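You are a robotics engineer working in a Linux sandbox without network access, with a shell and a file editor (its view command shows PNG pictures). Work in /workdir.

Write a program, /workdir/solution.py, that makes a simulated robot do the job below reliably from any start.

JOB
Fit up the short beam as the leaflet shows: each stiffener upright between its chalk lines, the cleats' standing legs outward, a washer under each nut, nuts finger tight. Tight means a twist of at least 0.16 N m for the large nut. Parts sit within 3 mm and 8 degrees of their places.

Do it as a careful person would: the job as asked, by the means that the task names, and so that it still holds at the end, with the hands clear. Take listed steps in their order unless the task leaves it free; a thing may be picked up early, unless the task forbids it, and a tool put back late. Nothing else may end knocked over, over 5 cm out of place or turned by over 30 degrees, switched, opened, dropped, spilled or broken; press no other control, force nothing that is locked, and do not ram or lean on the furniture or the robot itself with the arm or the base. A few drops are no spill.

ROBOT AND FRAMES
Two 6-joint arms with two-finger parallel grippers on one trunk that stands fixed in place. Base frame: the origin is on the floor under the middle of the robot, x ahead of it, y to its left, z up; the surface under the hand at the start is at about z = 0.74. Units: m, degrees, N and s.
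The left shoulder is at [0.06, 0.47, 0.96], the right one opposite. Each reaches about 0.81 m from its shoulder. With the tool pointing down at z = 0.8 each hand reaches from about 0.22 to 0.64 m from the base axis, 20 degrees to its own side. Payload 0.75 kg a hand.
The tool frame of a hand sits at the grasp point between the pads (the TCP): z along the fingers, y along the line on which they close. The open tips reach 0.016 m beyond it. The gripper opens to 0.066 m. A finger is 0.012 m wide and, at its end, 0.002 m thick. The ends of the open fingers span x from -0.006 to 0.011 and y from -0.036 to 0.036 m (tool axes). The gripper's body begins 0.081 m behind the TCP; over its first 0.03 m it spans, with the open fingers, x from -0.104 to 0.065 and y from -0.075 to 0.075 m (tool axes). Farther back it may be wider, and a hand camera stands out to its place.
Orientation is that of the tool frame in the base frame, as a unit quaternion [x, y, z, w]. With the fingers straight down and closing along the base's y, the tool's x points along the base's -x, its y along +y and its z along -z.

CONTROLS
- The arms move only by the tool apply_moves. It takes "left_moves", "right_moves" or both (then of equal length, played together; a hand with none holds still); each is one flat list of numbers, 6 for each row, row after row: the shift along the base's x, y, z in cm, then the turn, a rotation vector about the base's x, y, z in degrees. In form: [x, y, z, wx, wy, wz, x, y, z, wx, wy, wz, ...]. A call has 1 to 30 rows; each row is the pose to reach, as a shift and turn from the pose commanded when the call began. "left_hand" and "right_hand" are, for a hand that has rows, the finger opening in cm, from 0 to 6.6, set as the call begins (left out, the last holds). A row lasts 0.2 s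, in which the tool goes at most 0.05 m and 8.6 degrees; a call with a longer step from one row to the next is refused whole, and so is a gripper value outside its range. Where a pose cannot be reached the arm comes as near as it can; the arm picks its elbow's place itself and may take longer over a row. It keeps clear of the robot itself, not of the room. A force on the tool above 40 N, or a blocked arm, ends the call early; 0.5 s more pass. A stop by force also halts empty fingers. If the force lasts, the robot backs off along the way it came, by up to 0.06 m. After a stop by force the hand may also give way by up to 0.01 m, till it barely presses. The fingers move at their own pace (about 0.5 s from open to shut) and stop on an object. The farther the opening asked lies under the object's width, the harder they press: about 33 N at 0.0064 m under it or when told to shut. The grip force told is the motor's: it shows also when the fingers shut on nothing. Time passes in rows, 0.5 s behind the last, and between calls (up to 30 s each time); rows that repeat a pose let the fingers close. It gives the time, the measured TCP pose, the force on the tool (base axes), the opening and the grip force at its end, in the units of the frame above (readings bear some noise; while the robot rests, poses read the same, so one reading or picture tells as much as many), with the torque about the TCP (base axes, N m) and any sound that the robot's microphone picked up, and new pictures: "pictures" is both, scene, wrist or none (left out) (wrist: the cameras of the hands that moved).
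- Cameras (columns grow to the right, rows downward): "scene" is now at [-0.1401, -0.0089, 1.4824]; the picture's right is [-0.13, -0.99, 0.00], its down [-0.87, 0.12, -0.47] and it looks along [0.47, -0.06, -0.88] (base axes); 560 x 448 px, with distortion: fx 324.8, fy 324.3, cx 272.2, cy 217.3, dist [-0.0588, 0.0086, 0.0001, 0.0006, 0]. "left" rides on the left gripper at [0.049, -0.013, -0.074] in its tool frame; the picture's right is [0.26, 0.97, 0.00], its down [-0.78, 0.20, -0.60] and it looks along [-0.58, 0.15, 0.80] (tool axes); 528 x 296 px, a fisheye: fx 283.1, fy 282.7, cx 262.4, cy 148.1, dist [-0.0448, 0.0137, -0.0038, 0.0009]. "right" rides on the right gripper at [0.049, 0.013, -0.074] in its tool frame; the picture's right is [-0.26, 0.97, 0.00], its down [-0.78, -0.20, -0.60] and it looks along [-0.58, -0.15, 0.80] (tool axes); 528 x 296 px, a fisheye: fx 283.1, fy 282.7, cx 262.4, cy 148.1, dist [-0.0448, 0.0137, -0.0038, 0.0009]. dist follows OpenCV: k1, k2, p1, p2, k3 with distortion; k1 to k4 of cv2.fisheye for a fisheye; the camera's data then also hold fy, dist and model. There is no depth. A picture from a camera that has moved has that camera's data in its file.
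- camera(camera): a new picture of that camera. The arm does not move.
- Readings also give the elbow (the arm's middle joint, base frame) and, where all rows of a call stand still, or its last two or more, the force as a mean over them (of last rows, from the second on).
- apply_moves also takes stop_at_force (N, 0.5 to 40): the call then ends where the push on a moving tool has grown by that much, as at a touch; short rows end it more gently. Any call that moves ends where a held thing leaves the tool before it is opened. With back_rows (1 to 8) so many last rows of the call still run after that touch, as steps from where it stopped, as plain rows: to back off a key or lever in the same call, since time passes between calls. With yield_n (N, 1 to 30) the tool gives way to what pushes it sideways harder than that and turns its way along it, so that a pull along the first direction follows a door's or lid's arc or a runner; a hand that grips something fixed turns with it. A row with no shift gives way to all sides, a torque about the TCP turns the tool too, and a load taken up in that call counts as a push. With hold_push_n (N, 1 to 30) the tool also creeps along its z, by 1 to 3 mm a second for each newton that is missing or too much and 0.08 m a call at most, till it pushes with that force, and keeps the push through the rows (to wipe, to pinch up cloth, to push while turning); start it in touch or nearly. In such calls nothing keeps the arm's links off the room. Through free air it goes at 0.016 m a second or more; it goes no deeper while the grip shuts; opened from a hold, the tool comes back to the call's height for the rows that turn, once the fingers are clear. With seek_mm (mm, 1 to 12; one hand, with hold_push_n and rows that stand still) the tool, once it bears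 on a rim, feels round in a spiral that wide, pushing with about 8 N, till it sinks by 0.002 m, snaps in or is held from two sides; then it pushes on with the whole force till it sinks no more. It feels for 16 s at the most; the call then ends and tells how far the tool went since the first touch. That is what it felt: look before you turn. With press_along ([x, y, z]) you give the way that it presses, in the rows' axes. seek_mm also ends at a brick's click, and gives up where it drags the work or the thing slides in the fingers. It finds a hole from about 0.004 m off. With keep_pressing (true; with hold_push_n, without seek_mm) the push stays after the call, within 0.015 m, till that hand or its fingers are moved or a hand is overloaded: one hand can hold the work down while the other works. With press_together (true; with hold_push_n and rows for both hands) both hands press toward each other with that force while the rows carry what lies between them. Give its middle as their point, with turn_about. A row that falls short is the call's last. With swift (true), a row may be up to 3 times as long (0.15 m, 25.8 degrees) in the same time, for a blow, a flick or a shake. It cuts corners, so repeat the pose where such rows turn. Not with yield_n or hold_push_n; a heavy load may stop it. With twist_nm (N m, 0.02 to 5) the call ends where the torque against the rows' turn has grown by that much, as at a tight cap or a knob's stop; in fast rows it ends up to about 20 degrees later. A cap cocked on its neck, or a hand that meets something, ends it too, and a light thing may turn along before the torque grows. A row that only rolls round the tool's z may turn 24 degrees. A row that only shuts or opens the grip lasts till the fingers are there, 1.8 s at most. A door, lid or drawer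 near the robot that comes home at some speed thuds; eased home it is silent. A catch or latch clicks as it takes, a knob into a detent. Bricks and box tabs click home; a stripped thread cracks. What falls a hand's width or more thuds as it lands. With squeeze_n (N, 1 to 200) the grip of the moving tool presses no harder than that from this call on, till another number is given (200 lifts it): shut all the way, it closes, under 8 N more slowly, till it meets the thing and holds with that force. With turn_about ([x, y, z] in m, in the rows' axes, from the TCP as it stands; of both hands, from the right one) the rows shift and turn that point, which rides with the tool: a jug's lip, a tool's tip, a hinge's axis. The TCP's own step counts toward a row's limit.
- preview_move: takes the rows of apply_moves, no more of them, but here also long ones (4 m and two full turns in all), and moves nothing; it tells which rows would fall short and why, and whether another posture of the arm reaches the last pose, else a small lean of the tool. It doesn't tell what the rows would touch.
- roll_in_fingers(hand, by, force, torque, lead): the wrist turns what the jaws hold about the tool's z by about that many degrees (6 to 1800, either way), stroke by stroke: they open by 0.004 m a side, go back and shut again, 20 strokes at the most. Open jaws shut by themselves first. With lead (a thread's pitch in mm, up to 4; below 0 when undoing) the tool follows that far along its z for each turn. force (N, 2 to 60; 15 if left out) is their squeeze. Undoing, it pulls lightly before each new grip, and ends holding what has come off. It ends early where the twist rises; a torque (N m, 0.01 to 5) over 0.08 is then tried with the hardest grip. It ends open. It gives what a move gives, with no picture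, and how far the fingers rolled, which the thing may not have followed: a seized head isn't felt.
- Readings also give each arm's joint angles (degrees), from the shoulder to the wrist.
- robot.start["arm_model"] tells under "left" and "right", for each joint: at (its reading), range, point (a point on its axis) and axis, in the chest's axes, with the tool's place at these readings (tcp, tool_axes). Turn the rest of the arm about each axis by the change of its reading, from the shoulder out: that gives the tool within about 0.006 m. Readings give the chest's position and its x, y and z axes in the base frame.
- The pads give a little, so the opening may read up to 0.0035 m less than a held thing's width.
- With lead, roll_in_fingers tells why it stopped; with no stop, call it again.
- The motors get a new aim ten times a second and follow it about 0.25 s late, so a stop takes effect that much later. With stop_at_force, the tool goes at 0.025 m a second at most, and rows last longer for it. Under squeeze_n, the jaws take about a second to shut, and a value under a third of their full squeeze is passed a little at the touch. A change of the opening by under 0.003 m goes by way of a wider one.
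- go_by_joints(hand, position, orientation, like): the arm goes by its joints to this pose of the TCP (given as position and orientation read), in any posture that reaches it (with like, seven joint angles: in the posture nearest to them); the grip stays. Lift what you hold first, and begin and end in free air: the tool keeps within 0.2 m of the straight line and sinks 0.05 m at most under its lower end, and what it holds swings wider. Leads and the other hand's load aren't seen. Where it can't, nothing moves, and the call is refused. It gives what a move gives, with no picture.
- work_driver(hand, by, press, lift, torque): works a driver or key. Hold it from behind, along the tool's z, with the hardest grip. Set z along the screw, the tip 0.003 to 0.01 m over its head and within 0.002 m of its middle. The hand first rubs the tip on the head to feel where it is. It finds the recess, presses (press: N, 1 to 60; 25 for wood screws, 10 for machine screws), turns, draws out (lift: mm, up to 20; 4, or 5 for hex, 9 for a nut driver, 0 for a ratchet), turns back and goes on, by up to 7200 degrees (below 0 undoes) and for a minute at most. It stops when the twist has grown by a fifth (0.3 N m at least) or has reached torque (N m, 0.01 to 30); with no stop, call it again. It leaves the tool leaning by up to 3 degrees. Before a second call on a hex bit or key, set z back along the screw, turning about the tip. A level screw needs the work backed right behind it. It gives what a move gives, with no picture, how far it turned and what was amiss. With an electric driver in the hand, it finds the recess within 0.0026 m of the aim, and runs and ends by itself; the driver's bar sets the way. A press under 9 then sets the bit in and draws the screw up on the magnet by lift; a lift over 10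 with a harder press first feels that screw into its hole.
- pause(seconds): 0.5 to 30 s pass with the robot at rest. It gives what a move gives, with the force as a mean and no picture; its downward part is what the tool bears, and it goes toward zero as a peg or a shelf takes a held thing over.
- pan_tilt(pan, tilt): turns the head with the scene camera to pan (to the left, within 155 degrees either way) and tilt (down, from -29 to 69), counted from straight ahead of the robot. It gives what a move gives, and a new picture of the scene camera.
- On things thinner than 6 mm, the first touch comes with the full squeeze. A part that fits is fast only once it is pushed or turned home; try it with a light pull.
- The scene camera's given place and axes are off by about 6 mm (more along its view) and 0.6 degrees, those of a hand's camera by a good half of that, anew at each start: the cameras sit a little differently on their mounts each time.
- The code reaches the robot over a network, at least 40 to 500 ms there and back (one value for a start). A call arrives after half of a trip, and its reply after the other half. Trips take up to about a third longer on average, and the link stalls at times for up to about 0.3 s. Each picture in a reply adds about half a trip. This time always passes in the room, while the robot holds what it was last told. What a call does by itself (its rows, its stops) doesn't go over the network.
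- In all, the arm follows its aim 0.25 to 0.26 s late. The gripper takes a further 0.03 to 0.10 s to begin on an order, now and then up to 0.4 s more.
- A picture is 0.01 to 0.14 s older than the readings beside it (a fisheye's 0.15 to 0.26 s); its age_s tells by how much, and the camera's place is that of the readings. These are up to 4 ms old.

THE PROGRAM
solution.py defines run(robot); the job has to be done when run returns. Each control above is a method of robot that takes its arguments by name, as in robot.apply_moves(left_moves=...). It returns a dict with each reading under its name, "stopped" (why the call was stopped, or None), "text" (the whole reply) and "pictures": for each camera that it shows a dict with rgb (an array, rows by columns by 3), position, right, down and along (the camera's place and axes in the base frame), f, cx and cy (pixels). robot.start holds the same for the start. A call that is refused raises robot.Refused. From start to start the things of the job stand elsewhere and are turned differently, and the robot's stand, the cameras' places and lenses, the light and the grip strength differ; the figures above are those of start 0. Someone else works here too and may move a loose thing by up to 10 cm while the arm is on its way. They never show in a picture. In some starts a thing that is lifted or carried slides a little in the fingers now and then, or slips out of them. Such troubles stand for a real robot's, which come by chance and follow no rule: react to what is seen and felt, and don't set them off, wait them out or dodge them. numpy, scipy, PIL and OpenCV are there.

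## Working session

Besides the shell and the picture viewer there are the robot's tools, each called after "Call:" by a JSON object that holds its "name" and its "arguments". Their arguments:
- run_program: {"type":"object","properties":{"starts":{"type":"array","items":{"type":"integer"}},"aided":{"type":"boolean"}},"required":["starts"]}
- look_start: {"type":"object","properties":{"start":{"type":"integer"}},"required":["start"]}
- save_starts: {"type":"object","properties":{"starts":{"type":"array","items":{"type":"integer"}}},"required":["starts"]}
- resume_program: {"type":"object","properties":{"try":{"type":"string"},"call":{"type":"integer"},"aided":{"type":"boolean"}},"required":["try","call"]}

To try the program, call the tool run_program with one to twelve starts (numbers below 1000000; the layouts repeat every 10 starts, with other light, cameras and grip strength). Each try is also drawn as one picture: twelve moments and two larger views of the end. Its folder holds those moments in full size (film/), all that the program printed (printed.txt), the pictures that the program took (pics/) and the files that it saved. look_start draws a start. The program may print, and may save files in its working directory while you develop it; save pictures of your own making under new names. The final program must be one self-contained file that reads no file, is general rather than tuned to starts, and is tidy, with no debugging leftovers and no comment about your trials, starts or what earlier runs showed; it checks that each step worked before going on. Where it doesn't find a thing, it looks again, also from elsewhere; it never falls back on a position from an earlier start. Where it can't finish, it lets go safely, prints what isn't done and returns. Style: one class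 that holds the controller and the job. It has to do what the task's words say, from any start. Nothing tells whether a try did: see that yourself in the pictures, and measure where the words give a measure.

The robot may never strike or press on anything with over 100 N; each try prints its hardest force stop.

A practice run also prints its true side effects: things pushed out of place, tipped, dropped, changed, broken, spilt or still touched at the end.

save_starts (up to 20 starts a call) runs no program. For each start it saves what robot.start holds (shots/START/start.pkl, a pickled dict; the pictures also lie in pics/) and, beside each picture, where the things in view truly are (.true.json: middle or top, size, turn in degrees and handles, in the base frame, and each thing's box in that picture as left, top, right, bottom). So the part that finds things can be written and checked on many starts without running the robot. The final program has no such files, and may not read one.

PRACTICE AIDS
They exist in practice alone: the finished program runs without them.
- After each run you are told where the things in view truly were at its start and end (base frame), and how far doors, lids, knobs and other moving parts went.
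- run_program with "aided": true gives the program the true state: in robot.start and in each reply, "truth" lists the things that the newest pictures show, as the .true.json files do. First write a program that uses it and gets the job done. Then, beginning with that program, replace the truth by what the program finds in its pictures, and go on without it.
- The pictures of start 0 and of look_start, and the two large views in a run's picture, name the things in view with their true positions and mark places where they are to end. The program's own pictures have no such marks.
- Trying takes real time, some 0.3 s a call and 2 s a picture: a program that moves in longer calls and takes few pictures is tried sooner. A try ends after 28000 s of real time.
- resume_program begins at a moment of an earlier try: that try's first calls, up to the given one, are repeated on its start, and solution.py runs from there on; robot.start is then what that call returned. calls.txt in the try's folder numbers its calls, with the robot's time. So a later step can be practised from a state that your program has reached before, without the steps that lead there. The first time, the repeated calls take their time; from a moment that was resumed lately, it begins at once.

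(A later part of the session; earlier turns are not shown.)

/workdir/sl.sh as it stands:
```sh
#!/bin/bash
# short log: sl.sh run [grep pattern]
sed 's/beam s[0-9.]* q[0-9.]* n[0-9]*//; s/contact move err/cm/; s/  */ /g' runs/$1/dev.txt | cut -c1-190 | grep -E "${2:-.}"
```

```bash
cd /workdir; f() { ./sl.sh 026_start$1 | grep -v '^ *\(File\|self\|step\|~\|def\|try\|elif\|Trace\|TypeE\)' | grep -A200 -m1 'DROP' | grep -v "$2" | cut -c1-150; }; echo == 603; f 603 ' held ' | tail -n +22 | head -44; echo == 604;  f 604 ' cm \| held \|notice stiffener \[\]' | head -40
```

```text
== 603
71/203s cm [ 0. -1.3 0.7] F [-1.7, -2.6, 0.2] [ 3.3 -46.4 43.2] y0
72/204s cm [ 0. -1.6 -1.6] F [1.6, -0.3, -7.0] [ 3.3 -46.8 45.9] y-0
73/205s cm [ 0.1 -0.5 3.8] F [3.6, 2.2, -3.0] [ 3.4 -45.6 46.3] y-0
74/207s cm [ 0. -1.3 2.8] F [-4.2, -3.0, 2.9] [ 3.3 -46.5 43.3] y-0
75/208s cm [ 0.1 -1.4 -1.7] F [1.8, 1.2, -5.5] [ 3.3 -46.7 45.8] y0
76/209s cm [0.9 0.8 4.1] F [5.1, 5.5, -3.9] [ 4.3 -44.1 46.6] y0
77/211s cm [-0. 0.7 2.7] F [-0.1, -1.3, 6.2] [ 3.2 -44.2 43.2] y-0
80/216s seated False [ -0.1 -42.4 43.6] y0 lean0.0 true [0.446, -0.092] z0.795 y-180 t0
PRINT Trouble: the stiffener is not on its seat
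80/216s PLAN stiffener [ -0.1 -42.4 43.6] y0 -> 1 seat right c0.0 t0 h-0>-0 0s
81/219s see True s0.90 q0.75 n118 [ 0.5 -42.4 44.6] y0 moved [0.6 0.1 1. ] true [0.446, -0.092] z0.795 y-180 t0
PRINT Trouble: the hand did not get to the stiffener
85/225s PLAN stiffener [ 0.5 -42.4 44.6] y0 -> 1 seat right c0.0 t0 h-0>-0 0s
86/227s see True s0.92 q0.78 n102 [ 0.8 -42.3 44.4] y-0 moved [ 0.2 0.1 -0.2] true [0.446, -0.092] z0.795 y-180 t0
87/230s see True s0.89 q0.76 n117 [ 0.2 -42.3 45. ] y0 moved [-0.6 -0.1 0.6] true [0.446, -0.092] z0.795 y-180 t0
90/234s grasp w 0.0078 33.1 off [ 0. -0.6 -0.5]
91/235s cm [ 0.3 0.9 -1.7] F [1.6, 3.6, -4.9] [ 0. -44.1 45.8] y0
92/236s cm [0.3 0.8 3.2] F [3.4, 5.0, -2.7] [ 0. -44.2 45.7] y0
93/238s cm [0.3 1. 5.3] F [-0.4, 2.3, -3.9] [ 0.1 -43.9 45.8] y-0
96/242s seated False [ 0. -41.1 45. ] y-1 lean0.0 true [0.446, -0.091] z0.795 y180 t0
PRINT Trouble: the stiffener is not on its seat
96/242s PLAN stiffener [ 0. -41.1 45. ] y-1 -> 1 seat right c0.0 t0 h-1>-0 0s
97/245s see True s0.86 q0.70 n117 [ 0.7 -41.5 44.4] y-0 moved [ 0.7 -0.5 -0.6] true [0.446, -0.091] z0.795 y180 t0
101/251s grasp w 0.0075 33.0 off [-0.8 -1.1 -0.7]
102/252s cm [ 0.8 1.5 -1.4] F [4.7, 6.0, 0.1] [ 0.6 -43.5 46.1] y0
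103/254s cm [0.8 1.2 4. ] F [0.7, 1.5, -4.7] [ 0.5 -43.7 46.5] y-0
104/255s cm [0.9 1.3 4.7] F [3.1, 4.0, -4.9] [ 0.7 -43.5 45.2] y-0
105/256s cm [ 0.4 0. -1.3] F [4.0, 3.6, -6.0] [ 0.2 -45. 46.2] y-0
106/257s cm [0.4 0. 4.1] F [-1.6, -0.2, -5.2] [ 0.2 -45. 46.6] y-0
107/259s cm [0.4 0.5 3.8] F [-4.5, -5.1, 4.6] [ 0.2 -44.5 44.3] y-0
110/264s seated False [ 0.2 -42.6 44.9] y0 lean0.0 true [0.445, -0.092] z0.795 y-180 t0
PRINT Trouble: the stiffener is not on its seat
110/264s PLAN stiffener [ 0.2 -42.6 44.9] y0 -> 1 seat right c0.0 t0 h0>-0 0s
111/267s see True s0.74 q0.67 n116 [ 0.5 -42.3 44.5] y0 moved [ 0.3 0.3 -0.4] true [0.445, -0.092] z0.795 y-180 t0
116/274s grasp w 0.0074 32.5 off [ 0.1 1.2 -0.6]
117/275s cm [ 0.5 -0.1 -2.5] F [1.4, 1.9, -1.1] [ 0.2 -45.2 45. ] y-0
118/276s cm [ 1.3 -0.1 2.8] F [5.2, 5.1, -0.6] [ 1. -45.1 45.3] y-0
121/280s seated False [ -0.2 -43. 43.7] y0 lean0.0 true [0.445, -0.092] z0.795 y180 t0
PRINT Trouble: the stiffener is not on its seat
121/280s PLAN stiffener [ -0.2 -43. 43.7] y0 -> 1 seat right c0.0 t0 h-0>-0 0s
122/284s see True s0.83 q0.75 n117 [ 0.3 -42.5 44.7] y-0 moved [0.5 0.5 0.9] true [0.445, -0.092] z0.795 y180 t0
127/291s grasp w 0.0075 32.6 off [-0.8 0.2 -0.6]
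128/292s cm [-0.3 0.8 -0.8] F [5.5, 5.1, -5.4] [ -0.5 -44.2 46.7] y-0
129/293s cm [ 0.4 -0. 4.3] F [4.0, 4.3, -1.9] [ 0.2 -44.9 46.8] y-0
== 604
23/74s DROP stiffener 7 20 soft [-97.9 305. 111.4] y-80
PRINT Trouble: injected drop
30/85s notice stiffener [('stiffener', '[-35.3 210.1 -8.7] y157 L90')]
31/93s see False nofit [-35.3 210.1 -8.7] y157 L90 moved [0. 0. 0.] true [0.516, 0.228] z0.74 y-23 t90
32/96s see False nofit [-35.3 210.1 -8.7] y157 L90 moved [0. 0. 0.] true [0.516, 0.228] z0.74 y-23 t90
32/96s CONFIRM stiffener [-35.3 210.1 -8.7] y157 L90 -> True [-35.5 210. -9. ] y157 L90 true [0.516, 0.228] z0.74 y-23 t90 9s
32/96s STANDUP stiffener 1 [-35.5 210. -9. ] y157 L90 true [0.516, 0.228] z0.74 y-23 t90
32/96s SHOVE stiffener [-35.5 210. -9. ] y157 L90 (array([ 0., 60., 0.]), 'left', np.float64(11.999999999999998))
33/108s see False nofit [-35.5 210. -9. ] y157 L90 moved [0. 0. 0.] true [0.516, 0.228] z0.74 y-23 t90
41/124s see False nofit [-35.5 252. -9.1] y157 L90 moved [0. 0. 0.] true [0.517, 0.228] z0.74 y-23 t90
42/128s see False nofit [-35.5 252. -9.1] y157 L90 moved [0. 0. 0.] true [0.517, 0.228] z0.74 y-23 t90
42/128s CONFIRM stiffener [-35.5 252. -9.1] y157 L90 -> True [-35. 210.5 -9.1] y157 L90 true [0.517, 0.228] z0.74 y-23 t90 10s
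42/128s STANDUP stiffener 1 [-35. 210.5 -9.1] y157 L90 true [0.517, 0.228] z0.74 y-23 t90
42/128s SHOVE stiffener [-35. 210.5 -9.1] y157 L90 (array([ 0., 30., 0.]), 'left', np.float64(11.999999999999998))
43/142s see False nofit [-35. 210.5 -9.1] y157 L90 moved [0. 0. 0.] true [0.517, 0.228] z0.74 y-23 t90
49/155s see False nofit [-35. 231.5 -9.1] y157 L90 moved [0. 0. 0.] true [0.517, 0.233] z0.74 y-23 t90
50/159s see False nofit [-35. 231.5 -9.1] y157 L90 moved [0. 0. 0.] true [0.517, 0.233] z0.74 y-23 t90
50/159s CONFIRM stiffener [-35. 231.5 -9.1] y157 L90 -> True [-34.7 215.4 -9. ] y157 L90 true [0.517, 0.233] z0.74 y-23 t90 12s
50/159s STANDUP stiffener 1 [-34.7 215.4 -9. ] y157 L90 true [0.517, 0.233] z0.74 y-23 t90
50/159s SHOVE stiffener [-34.7 215.4 -9. ] y157 L90 (array([-15., 26., 0.]), 'left', np.float64(7.016709298534876e-15))
51/174s see False nofit [-34.7 215.4 -9. ] y157 L90 moved [0. 0. 0.] true [0.517, 0.233] z0.74 y-23 t90
59/188s see False nofit [-45.2 233.6 -9.1] y157 L90 moved [0. 0. 0.] true [0.516, 0.236] z0.74 y-23 t90
60/192s see False nofit [-45.2 233.6 -9.1] y157 L90 moved [0. 0. 0.] true [0.516, 0.236] z0.74 y-23 t90
60/192s CONFIRM stiffener [-45.2 233.6 -9.1] y157 L90 -> True [-35.2 218.1 -9. ] y157 L90 true [0.516, 0.236] z0.74 y-23 t90 11s
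60/192s STANDUP stiffener 1 [-35.2 218.1 -9. ] y157 L90 true [0.516, 0.236] z0.74 y-23 t90
60/192s SHOVE stiffener [-35.2 218.1 -9. ] y157 L90 (array([-15., 26., 0.]), 'left', np.float64(7.016709298534876e-15))
61/206s see False nofit [-35.2 218.1 -9. ] y157 L90 moved [0. 0. 0.] true [0.516, 0.236] z0.74 y-23 t90
69/220s see False nofit [-45.7 236.3 -9. ] y157 L90 moved [0. 0. 0.] true [0.515, 0.24] z0.74 y-23 t90
70/224s see False nofit [-45.7 236.3 -9. ] y157 L90 moved [0. 0. 0.] true [0.515, 0.24] z0.74 y-23 t90
70/224s CONFIRM stiffener [-45.7 236.3 -9. ] y157 L90 -> True [-36. 222.5 -11.6] y157 L86 true [0.515, 0.24] z0.74 y-23 t90 11s
70/224s STANDUP stiffener 1 [-36. 222.5 -11.6] y157 L86 true [0.515, 0.24] z0.74 y-23 t90
70/224s SHOVE stiffener [-36. 222.5 -11.6] y157 L86 (array([ 0., 30., 0.]), 'left', np.float64(7.016709298534876e-15))
71/239s see True nofit [-36. 222.4 -8.8] y157 L90 moved [-0.1 -0.1 2.8] true [0.515, 0.24] z0.74 y-23 t90
77/250s see False nofit [-36. 243.4 -8.8] y157 L90 moved [0. 0. 0.] true [0.516, 0.242] z0.74 y-23 t90
78/254s see False nofit [-36. 243.4 -8.8] y157 L90 moved [0. 0. 0.] true [0.516, 0.242] z0.74 y-23 t90
78/254s CONFIRM stiffener [-36. 243.4 -8.8] y157 L90 -> True [-35.7 223.9 -11.2] y157 L88 true [0.516, 0.242] z0.74 y-23 t90 11s
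78/254s STANDUP stiffener 1 [-35.7 223.9 -11.2] y157 L88 true [0.516, 0.242] z0.74 y-23 t90
78/254s SHOVE stiffener [-35.7 223.9 -11.2] y157 L88 (array([ 0., 30., 0.]), 'left', np.float64(7.016709298534876e-15))
79/270s see True nofit [-35.7 223.9 -11.2] y157 L88 moved [0. 0. 0.] true [0.516, 0.242] z0.74 y-23 t90
86/282s see False nofit [-35.7 244.9 -11.2] y157 L88 moved [0. 0. 0.] true [0.518, 0.247] z0.74 y-22 t90
```

```bash
cd /workdir && ls && wc -l src/*.py && cat sl.sh && ls runs | tail -30
```

```text
__pycache__
a.txt
b.txt
ba.py
build.sh
cal1.pkl
cal1.py
cal2.py
cal3.pkl
cal3.py
cal4.py
dev.py
e1.py
e2.py
e3.py
e4.py
e5.py
ed.py
extra.py
fin1.py
fin2.py
first.pkl
fr1.py
geo.py
kin.py
lk.py
main.py
main_t23.py
mc_c0.txt
mc_c2.txt
mc_n0.txt
mc_n1.txt
mc_s0.txt
mc_s1.txt
mc_w.txt
mk.sh
mont.py
ovm.py
pics
pv.py
rec.py
resume.py
rp.py
runs
shots
sl.sh
solution.py
src
src_bak1
src_bak2
src_bak3
src_bak4
src_bak5
src_old
src_old2
st.py
start0
t1.py
t10.py
t11.py
t12.py
t13.py
t14.py
t15.py
t16.py
t17.py
t18.py
t18.txt
t19.py
t2.py
t20.py
t21.py
t22.py
t23.py
t23_heavy.txt
t24.py
t25.py
t26.py
t27.py
t28.py
t29.py
t3.py
t30.py
t4.py
t5.py
t6.py
t7.py
t8.py
t9.py
tail.py
up.py
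v
vis.py
x1.py
x2.py
x3.py
   236 src/a_base.py
   352 src/b_shapes.py
   460 src/c_vision.py
   301 src/d_control.py
   317 src/e_find.py
   241 src/f_plan.py
   305 src/g_handle.py
   160 src/h_nuts.py
   135 src/i_job.py
  2507 total
#!/bin/bash
# short log: sl.sh run [grep pattern]
sed 's/beam s[0-9.]* q[0-9.]* n[0-9]*//; s/contact move err/cm/; s/  */ /g' runs/$1/dev.txt | cut -c1-190 | grep -E "${2:-.}"
024_start54
024_start55
024_start56
024_start57
024_start58
024_start59
025_start45
025_start46
025_start47
025_start50
025_start502
025_start51
025_start55
025_start56
025_start58
025_start59
025_start600
025_start607
026_start500
026_start502
026_start505
026_start507
026_start508
026_start601
026_start602
026_start603
026_start604
026_start606
026_start608
026_start609
```

```bash
cd /workdir && cat src/g_handle.py
```

```text
    # ------------------------------------------------------------ handling

    def use(self, hand):
        """Makes room for a hand by parking the other."""
        self.park("left" if hand == "right" else "right")

    def view_of(self, hand, tool, back):
        """A free pose drawn back along the fingers, from which the camera sees the place between them."""
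        view, solids = tool @ frame((0, 0, -back)), self.solids()
        while self.room(hand, round(self.arms[hand].opening, 3), view, solids) < 0.005:
            view = shifted(view, 0.005 * UP)
        return from_polar(hand, to_polar(hand, view), REACH)

    def reach_for(self, part, way):
        """Closes in on a part, looking as it goes. Returns False if the part lies otherwise than planned for."""
        hand, grip, planned = way.grip.hand, inverse(part.pose) @ way.tool, inverse(self.beam) @ part.pose
        liftable = self.can_lift(part, part.pose)
        self.use(hand)
        for step, back in enumerate((0.075, 0.035, 0.035)[part.seen_close:]):
            before = inverse(self.beam) @ part.pose
            go = self.move if step else self.travel
            go(hand, self.view_of(hand, part.pose @ grip, back), opening=way.grip.opening, look=True)
            if not self.sight_part(self.look(hand), part, 0.012 if part.seen_close else 0.02) and not part.confirmed:
                self.confirm(part)
                return False
            change = untwist(inverse(planned) @ inverse(self.beam) @ part.pose)
            if np.linalg.norm(change[:3]) > 0.008 or np.linalg.norm(change[3:]) > 6 * DEG:
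                return False
            if liftable and not self.can_lift(part, part.pose):
                return False
            tool, solids = part.pose @ grip, self.solids(part) if self.fallen(part) else self.solids()
            if self.strain(hand, tool) > 1.1 or self.room(hand, way.grip.opening, tool, solids) < 0.001:
                return False
            if back < 0.05 and apart(before, inverse(self.beam) @ part.pose) < 0.004:
                break
        part.confirmed = False
        self.move(hand, tool @ frame((0, 0, -0.012)), 0.015)
        self.move(hand, tool, 0.004)
        self.settle(hand, tool, 0.001, 2)
        if np.linalg.norm(gap(self.tool(hand), tool)[:3]) > 0.003:
            part.seen_close = False
            raise RuntimeError(f"the hand did not get to the {part.kind}")
        return True

    def gripping(self, hand):
        width = self.arms[hand].grip.width
        return min(width - 0.004, width * 0.8) < self.reply[hand + "_grip_width"] < width * 1.25 + 0.001

    def shut(self, grip):
        """Shuts the fingers. Returns whether they hold something of the grip's width."""
        self.arms[grip.hand].grip = grip
        self.send(grip.hand, [self.arms[grip.hand].aim], 0.0)
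        return self.gripping(grip.hand)

    def grasp(self, part, grip):
        hand, arm = grip.hand, self.arms[grip.hand]
        if not self.shut(grip):
            self.relax(hand, grip.opening)
            self.confirm(part)
            raise RuntimeError(f"the fingers missed the {part.kind}")
        turn = wrap(yaw_of(inverse(part.pose) @ self.tool(hand) @ inverse(grip.pose)), PERIOD[part.kind] * DEG)
        lying = part.pose @ level((0, 0, 0), yaw_of(inverse(part.pose) @ self.tool(hand) @ inverse(grip.pose)) - turn)
        off = untwist(inverse(self.tool(hand)) @ lying @ grip.pose) * (1, 0, 1, 0, 1, 0)
        arm.part, arm.hold, part.holder = part, twist(off) @ inverse(grip.pose), None

    def let_go(self, hand, opening):
        """Opens without a jerk, notes where the part was left, and draws back for a look at it."""
        arm = self.arms[hand]
        part, pose = arm.part, self.tool(hand) @ arm.hold
        self.relax(hand, opening)
        part.pose, part.stray, arm.part = level(pose[:3, 3], yaw_of(pose)), False, None
        self.move(hand, self.view_of(hand, self.tool(hand), 0.04), 0.012, look=True)
        return self.look(hand)

    def tool_for(self, hand, pose, planned):
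        """The tool's pose that brings the held part to a pose, as near upright as room and reach allow."""
        arm = self.arms[hand]
        error = gap(planned @ arm.hold, pose)[3:]
        if arm.part.kind in ("washer", "nut"):
            error = np.cross((planned @ arm.hold)[:3, 2], UP)
        options = []
        for share in (1, 0.5, 0):
            tool = moved(planned, np.r_[0, 0, 0, error * share])
            tool = shifted(tool, pose[:3, 3] - (tool @ arm.hold)[:3, 3])
            if np.linalg.norm(error) * (1 - share) < 4 * DEG:
                room = self.room(hand, KINDS[arm.part.kind].release, tool, self.solids())
                cost = max(self.strain(hand, tool, 0.02) - 1, 0) * 3 + max(0.002 - room, 0) * 500 + (1 - share) / 10
                options.append(SimpleNamespace(tool=tool, cost=cost))
        if cheapest(options).cost > 2:
            raise RuntimeError(f"the {arm.part.kind} has slid too far in the fingers")
        return cheapest(options).tool

    def work_loose(self, hand, way):
        """Pulls steadily at a nut that may stick under the beam, no harder than the grip bears. Tells if it came."""
        start = self.tool(hand)
        along = abs(way @ start[:3, 1])
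        for limit in [0.006] + [0.0105] * 12:
            pull = way / max(along / 0.018, np.sqrt(max(way @ way - along ** 2, 0)) / limit, 1)
            goal = shifted(start, (self.tool(hand) - start)[:3, 3] * (1, 1, 0) + pull)
            if self.move(hand, goal, 0.006, free=False):
                break
            came = apart(self.tool(hand), goal) < 0.45 * np.linalg.norm(pull)
            if not came:
                self.reply = self.robot.pause(seconds=6)
            if came or apart(self.tool(hand), start) > 0.014 or not self.gripping(hand):
                return self.gripping(hand)
        return False

    def drag(self, hand, goal):
        """Slides the held part over the bench, which bears its weight, and sees how far it has come."""
        arm, start = self.arms[hand], self.tool(hand)
        part, way = arm.part, (goal - start)[:3, 3] * (1, 1, 0)
        if part.kind != "nut" or self.work_loose(hand, way):
            self.move(hand, shifted(start, way - 0.001 * UP), 0.008, free=False)
        self.leave(hand, arm.grip.opening + 0.006)

    def leave(self, hand, opening):
        """Lets go of a part on the bench, and finds how it lies."""
        arm = self.arms[hand]
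        part, leaning = arm.part, lean_of(self.tool(hand) @ arm.hold) > 20 * DEG
        pic = self.let_go(hand, opening)
        part.pose = level((*part.pose[:2, 3], self.beam[2, 3] - BEARER), yaw_of(part.pose))
        part.seen_close, part.stray = False, leaning
        if leaning or not self.sight_part(pic, part, 0.025):
            part.stray = True
            self.confirm(part)

    def set_down(self, hand, put, grip):
        """Puts the held part on the bench."""
        arm, pose = self.arms[hand], put @ inverse(grip.pose)
        arm.load = KINDS[arm.part.kind].mass
        self.hop(hand, shifted(put, 0.025 * UP), look=True)
        self.look(hand)
        tool = put if lean_of(pose) > 20 * DEG else self.tool_for(hand, pose, put)
        self.move(hand, shifted(tool, 0.006 * UP), 0.01, free=tool is not put)
        self.move(hand, shifted(tool, -0.002 * UP), 0.003, free=False)
        self.leave(hand, grip.opening)

    def put_aside(self, hand):
        """Puts the held part on a free place of the bench nearby; if it cannot stand there, then as it lay."""
        arm, here = self.arms[hand], self.tool(hand)
        part, grip = arm.part, SimpleNamespace(**{**vars(arm.grip), "pose": inverse(arm.hold)})
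        for leans in ([], RESTS[part.kind][1:]):
            if way := self.way_down(part, grip, here, self.free_spots(part, leans)):
                return self.set_down(hand, way.tool, grip)
        raise RuntimeError(f"there is no room to put the {part.kind} down")

    def shove(self, part, grips):
        """Rakes a part that none of these grips gets at to a better place."""
        if not (way := self.way_to_shove(part, grips)):
            self.confirm(part)
            raise RuntimeError(f"no way was found to move a {part.kind}")
        if self.reach_for(part, way):
            hand = way.grip.hand
            pressed = shifted(self.tool(hand), -(0.015 if part.kind == "cleat" else 0.009) * UP)
            self.move(hand, pressed, 0.004, free=False)
            self.move(hand, shifted(pressed, way.shift), 0.006, free=False)
            self.move(hand, shifted(self.tool(hand), 0.025 * UP), 0.008, free=False)
            part.pose, part.stray = shifted(part.pose, 0.7 * way.shift), True
            self.confirm(part)

    def stand_up(self, part):
        """Takes a part that has fallen over. A stiffener is passed to the other hand, which sets it upright;
        any other part is put down leaning, so that it tips to a better rest."""
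        grips, leans = rescue_grips(part.kind, rest_of(part.kind, part.pose))
        if not (takes := self.ways_to_take(part, grips, 0.03, 0.0)[:12]):
            return self.shove(part, grips)
        spots = self.free_spots(part, leans) if leans else []
        puts = (self.way_down(part, take.grip, take.tool, spots) if leans else self.meeting(take.grip) for take in takes)
        take, put = next(((take, put) for take, put in zip(takes, puts) if put), (takes[0], None))
        if self.reach_for(part, take):
            self.grasp(part, take.grip)
            if put and leans:
                return self.set_down(take.grip.hand, put.tool, take.grip)
            if put:
                self.hand_over(take.grip.hand, put)
            self.put_aside((put or take).grip.hand)

    def meeting(self, grip):
        """Where a stiffener held by its long edges is best shown to the other hand, and that hand's grip on it."""
        giver, takes, ways = grip.hand, [], []
        solids = placed(hand_shape(giver, grip.opening), grip.pose)
        for take, turn in product(grips_for("stiffener", True, True), (0, np.pi)):
            pose = level((0, 0, 0), turn) @ take.pose
            if take.hand != giver and clearance(hand_shape(take.hand, take.opening), pose, solids) > 0.008:
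                takes.append(SimpleNamespace(**{**vars(take), "pose": pose}))
        for x, yaw, roll, take in product((0.33, 0.38), range(0, 360, 20), (35, 45, 55), takes):
            pose = frame((x, 0, self.beam[2, 3] + 0.17), rot_z(yaw * DEG) @ rot_x(roll * DEG))
            strain = max(self.strain(giver, pose @ grip.pose), self.strain(take.hand, pose @ take.pose))
            if strain < 0.95 and SIDE[giver] * (pose @ (take.pose - grip.pose))[1, 2] > 0.7:
                ways.append(SimpleNamespace(pose=pose, grip=take, cost=strain + take.cost))
        return cheapest(ways)

    def hand_over(self, giver, meeting):
        arm, grip = self.arms[giver], meeting.grip
        part, taker, arm.load = arm.part, grip.hand, KINDS[arm.part.kind].mass
        self.travel(giver, meeting.pose @ inverse(arm.hold), look=True)
        self.look(giver)
        self.settle(giver, meeting.pose @ inverse(arm.hold), 0.002)
        tool = self.tool(giver) @ arm.hold @ grip.pose
        self.travel(taker, tool @ frame((0, 0, -0.09)), opening=grip.opening)
        self.move(taker, tool, 0.01, free=False)
        if np.linalg.norm(gap(self.tool(taker), tool)[:3]) > 0.008 or not self.shut(grip):
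            self.relax(taker, grip.opening)
            self.move(taker, tool @ frame((0, 0, -0.09)), 0.015)
            self.park(taker)
            raise RuntimeError("the stiffener could not be passed to the other hand")
        other, arm.part = self.arms[taker], None
        other.part, other.hold, other.load = part, inverse(grip.pose), arm.load
        self.relax(giver, arm.grip.opening)
        self.move(giver, self.tool(giver) @ frame((0, 0, -0.09)), 0.015)
        self.park(giver)

    def askew(self, hand, tool):
        """The turn about its middle that gives a held stiffener room between the flanges, and the hand most ease."""
        middle, solids = frame((tool @ self.arms[hand].hold)[:3, 3]), self.solids()
        ways = []
        for turn in np.array([18, -18, 14, -14, 10, -10]) * DEG:
            turned = middle @ level((0, 0, 0), turn) @ inverse(middle) @ tool
            strain = self.strain(hand, turned, KINDS["stiffener"].hover)
            if strain < 1 and self.room(hand, PLATE_THICK, turned, solids) > 0.002:
                ways.append(SimpleNamespace(turn=turn, cost=strain - 10 * abs(turn)))
        return cheapest(ways).turn if ways else 0.0

    def insert(self, hand, seat, put, grip):
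        """Carries the held part over its seat and lowers it till it is home; it feels round if it stands on top.
        A stiffener goes down askew and is squared on the web."""
        arm, kind = self.arms[hand], self.arms[hand].part.kind
        facts, put, arm.load = KINDS[kind], inverse(self.beam) @ put, KINDS[kind].mass
        last = (put @ inverse(grip.pose))[2, 3] - seat[2, 3]
        inside, nudge, turn = max(facts.entry - facts.probe, last), np.zeros(3), 0.0

        def at(height):
            goal = self.beam @ put @ inverse(grip.pose) @ level((0, 0, 0), turn)
            return shifted(self.tool_for(hand, goal, goal @ grip.pose), nudge + (height - last) * UP)

        def off_seat():
            if not self.gripping(hand):
                raise RuntimeError(f"the {kind} slipped out")
            return (self.tool(hand) @ arm.hold - at(0) @ arm.hold)[:3, 3]

        def lower(height, stride):
            self.move(hand, at(height), stride, free=False)
            return off_seat()

        def is_in(off):
            return off[2] - inside + (np.linalg.norm(off[:2]) + 0.001) * (kind == "nut") < 0.004

        def enter():
            self.travel(hand, at(facts.hover + 0.008), look=True)
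            self.look(hand)
            for x, y in ((0, 0), (0, 0), (1, 0), (-1, 0), (0, 1), (0, -1), (2, 0), (-2, 0)):
                nudge[:2] = 0.0022 * np.array([x + y, 0] if kind == "stiffener" else [x, y]) * (1 + (turn != 0))
                self.move(hand, at(facts.entry + 0.006), 0.012, look=True)
                self.look(hand)
                self.settle(hand, at(facts.entry + 0.004))
                if is_in(lower(inside - 0.004 * (kind == "nut"), 0.003)):
                    return
                if kind == "cleat":
                    circle = [shifted(at(inside), 0.003 * rot_z(a)[:, 0]) for a in np.arange(13) * np.pi / 6]
                    self.follow(hand, circle + [at(inside)], free=False)
                    if is_in(off_seat()):
                        return
                self.move(hand, shifted(self.tool(hand), 0.008 * UP), 0.008, free=False)
            raise RuntimeError(f"the {kind} would not go in")

        if kind == "stiffener" and not (self.sits_in(arm.part, self.beam @ seat) and off_seat()[2] < 0.002):
            turn = self.askew(hand, at(0))
        if not self.sits_in(arm.part, self.beam @ seat):
            enter()
        for _ in range(5 if last < inside - 0.001 else 0):
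            lower(last + 0.004, 0.005)
            if turn:
                lower(-0.003, 0.002)
                turn, nudge[:] = 0.0, 0
                self.follow(hand, between(self.tool(hand), at(0.001), 0.002, 2 * DEG), free=False)
                nudge[0] = off_seat()[0]
            off = lower(last - 0.001, 0.002)
            if off[2] > last + 0.002:
                off = lower(last - 0.003, 0.002)
            if kind != "stiffener" or abs(off[1]) < 0.0012 and off[2] < 0.004:
                break
            if off[2] > 0.004:
                turn = self.askew(hand, at(0))

    def is_seated(self, pic, part, seat, within=0.002, share=0.6):
        """Measures a part against its seat; a stiffener at its top, whose edges show best.
        A part that is not seen there at all counts as a stray."""
        kind, goal = part.kind, self.beam @ seat
        turn = yaw_of(part.pose) - yaw_of(goal)
        goal = goal @ level((0, 0, 0), turn - wrap(turn, PERIOD[kind] * DEG))
        spread = {"stiffener": spread_of((0.0005, 0.002, 0.001), (0.15, 0.5, 1.5)),
                  "cleat": spread_of((0.001, 0.001, 0.002), (1, 1, 1.5)),
                  "washer": spread_of((0.0006, 0.0006, 0.003), (1, 1, 1.5))}[kind]
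        fit = search(pic, SHAPES[kind], goal, spread, self.solids(part))
        part.stray = not fit or fit.share < share
        if part.stray:
            return False
        top = frame(PLATE_TALL * (kind == "stiffener") * UP)
        part.pose = level((fit.pose @ top - top)[:3, 3], yaw_of(fit.pose))
        error = untwist(inverse(goal @ top) @ fit.pose @ top)
        if kind == "washer":
            return error[2] < 0.012
        return np.linalg.norm(error[:3]) < within * (2 if kind == "cleat" else 1) and np.linalg.norm(error[3:]) < 4 * DEG
```

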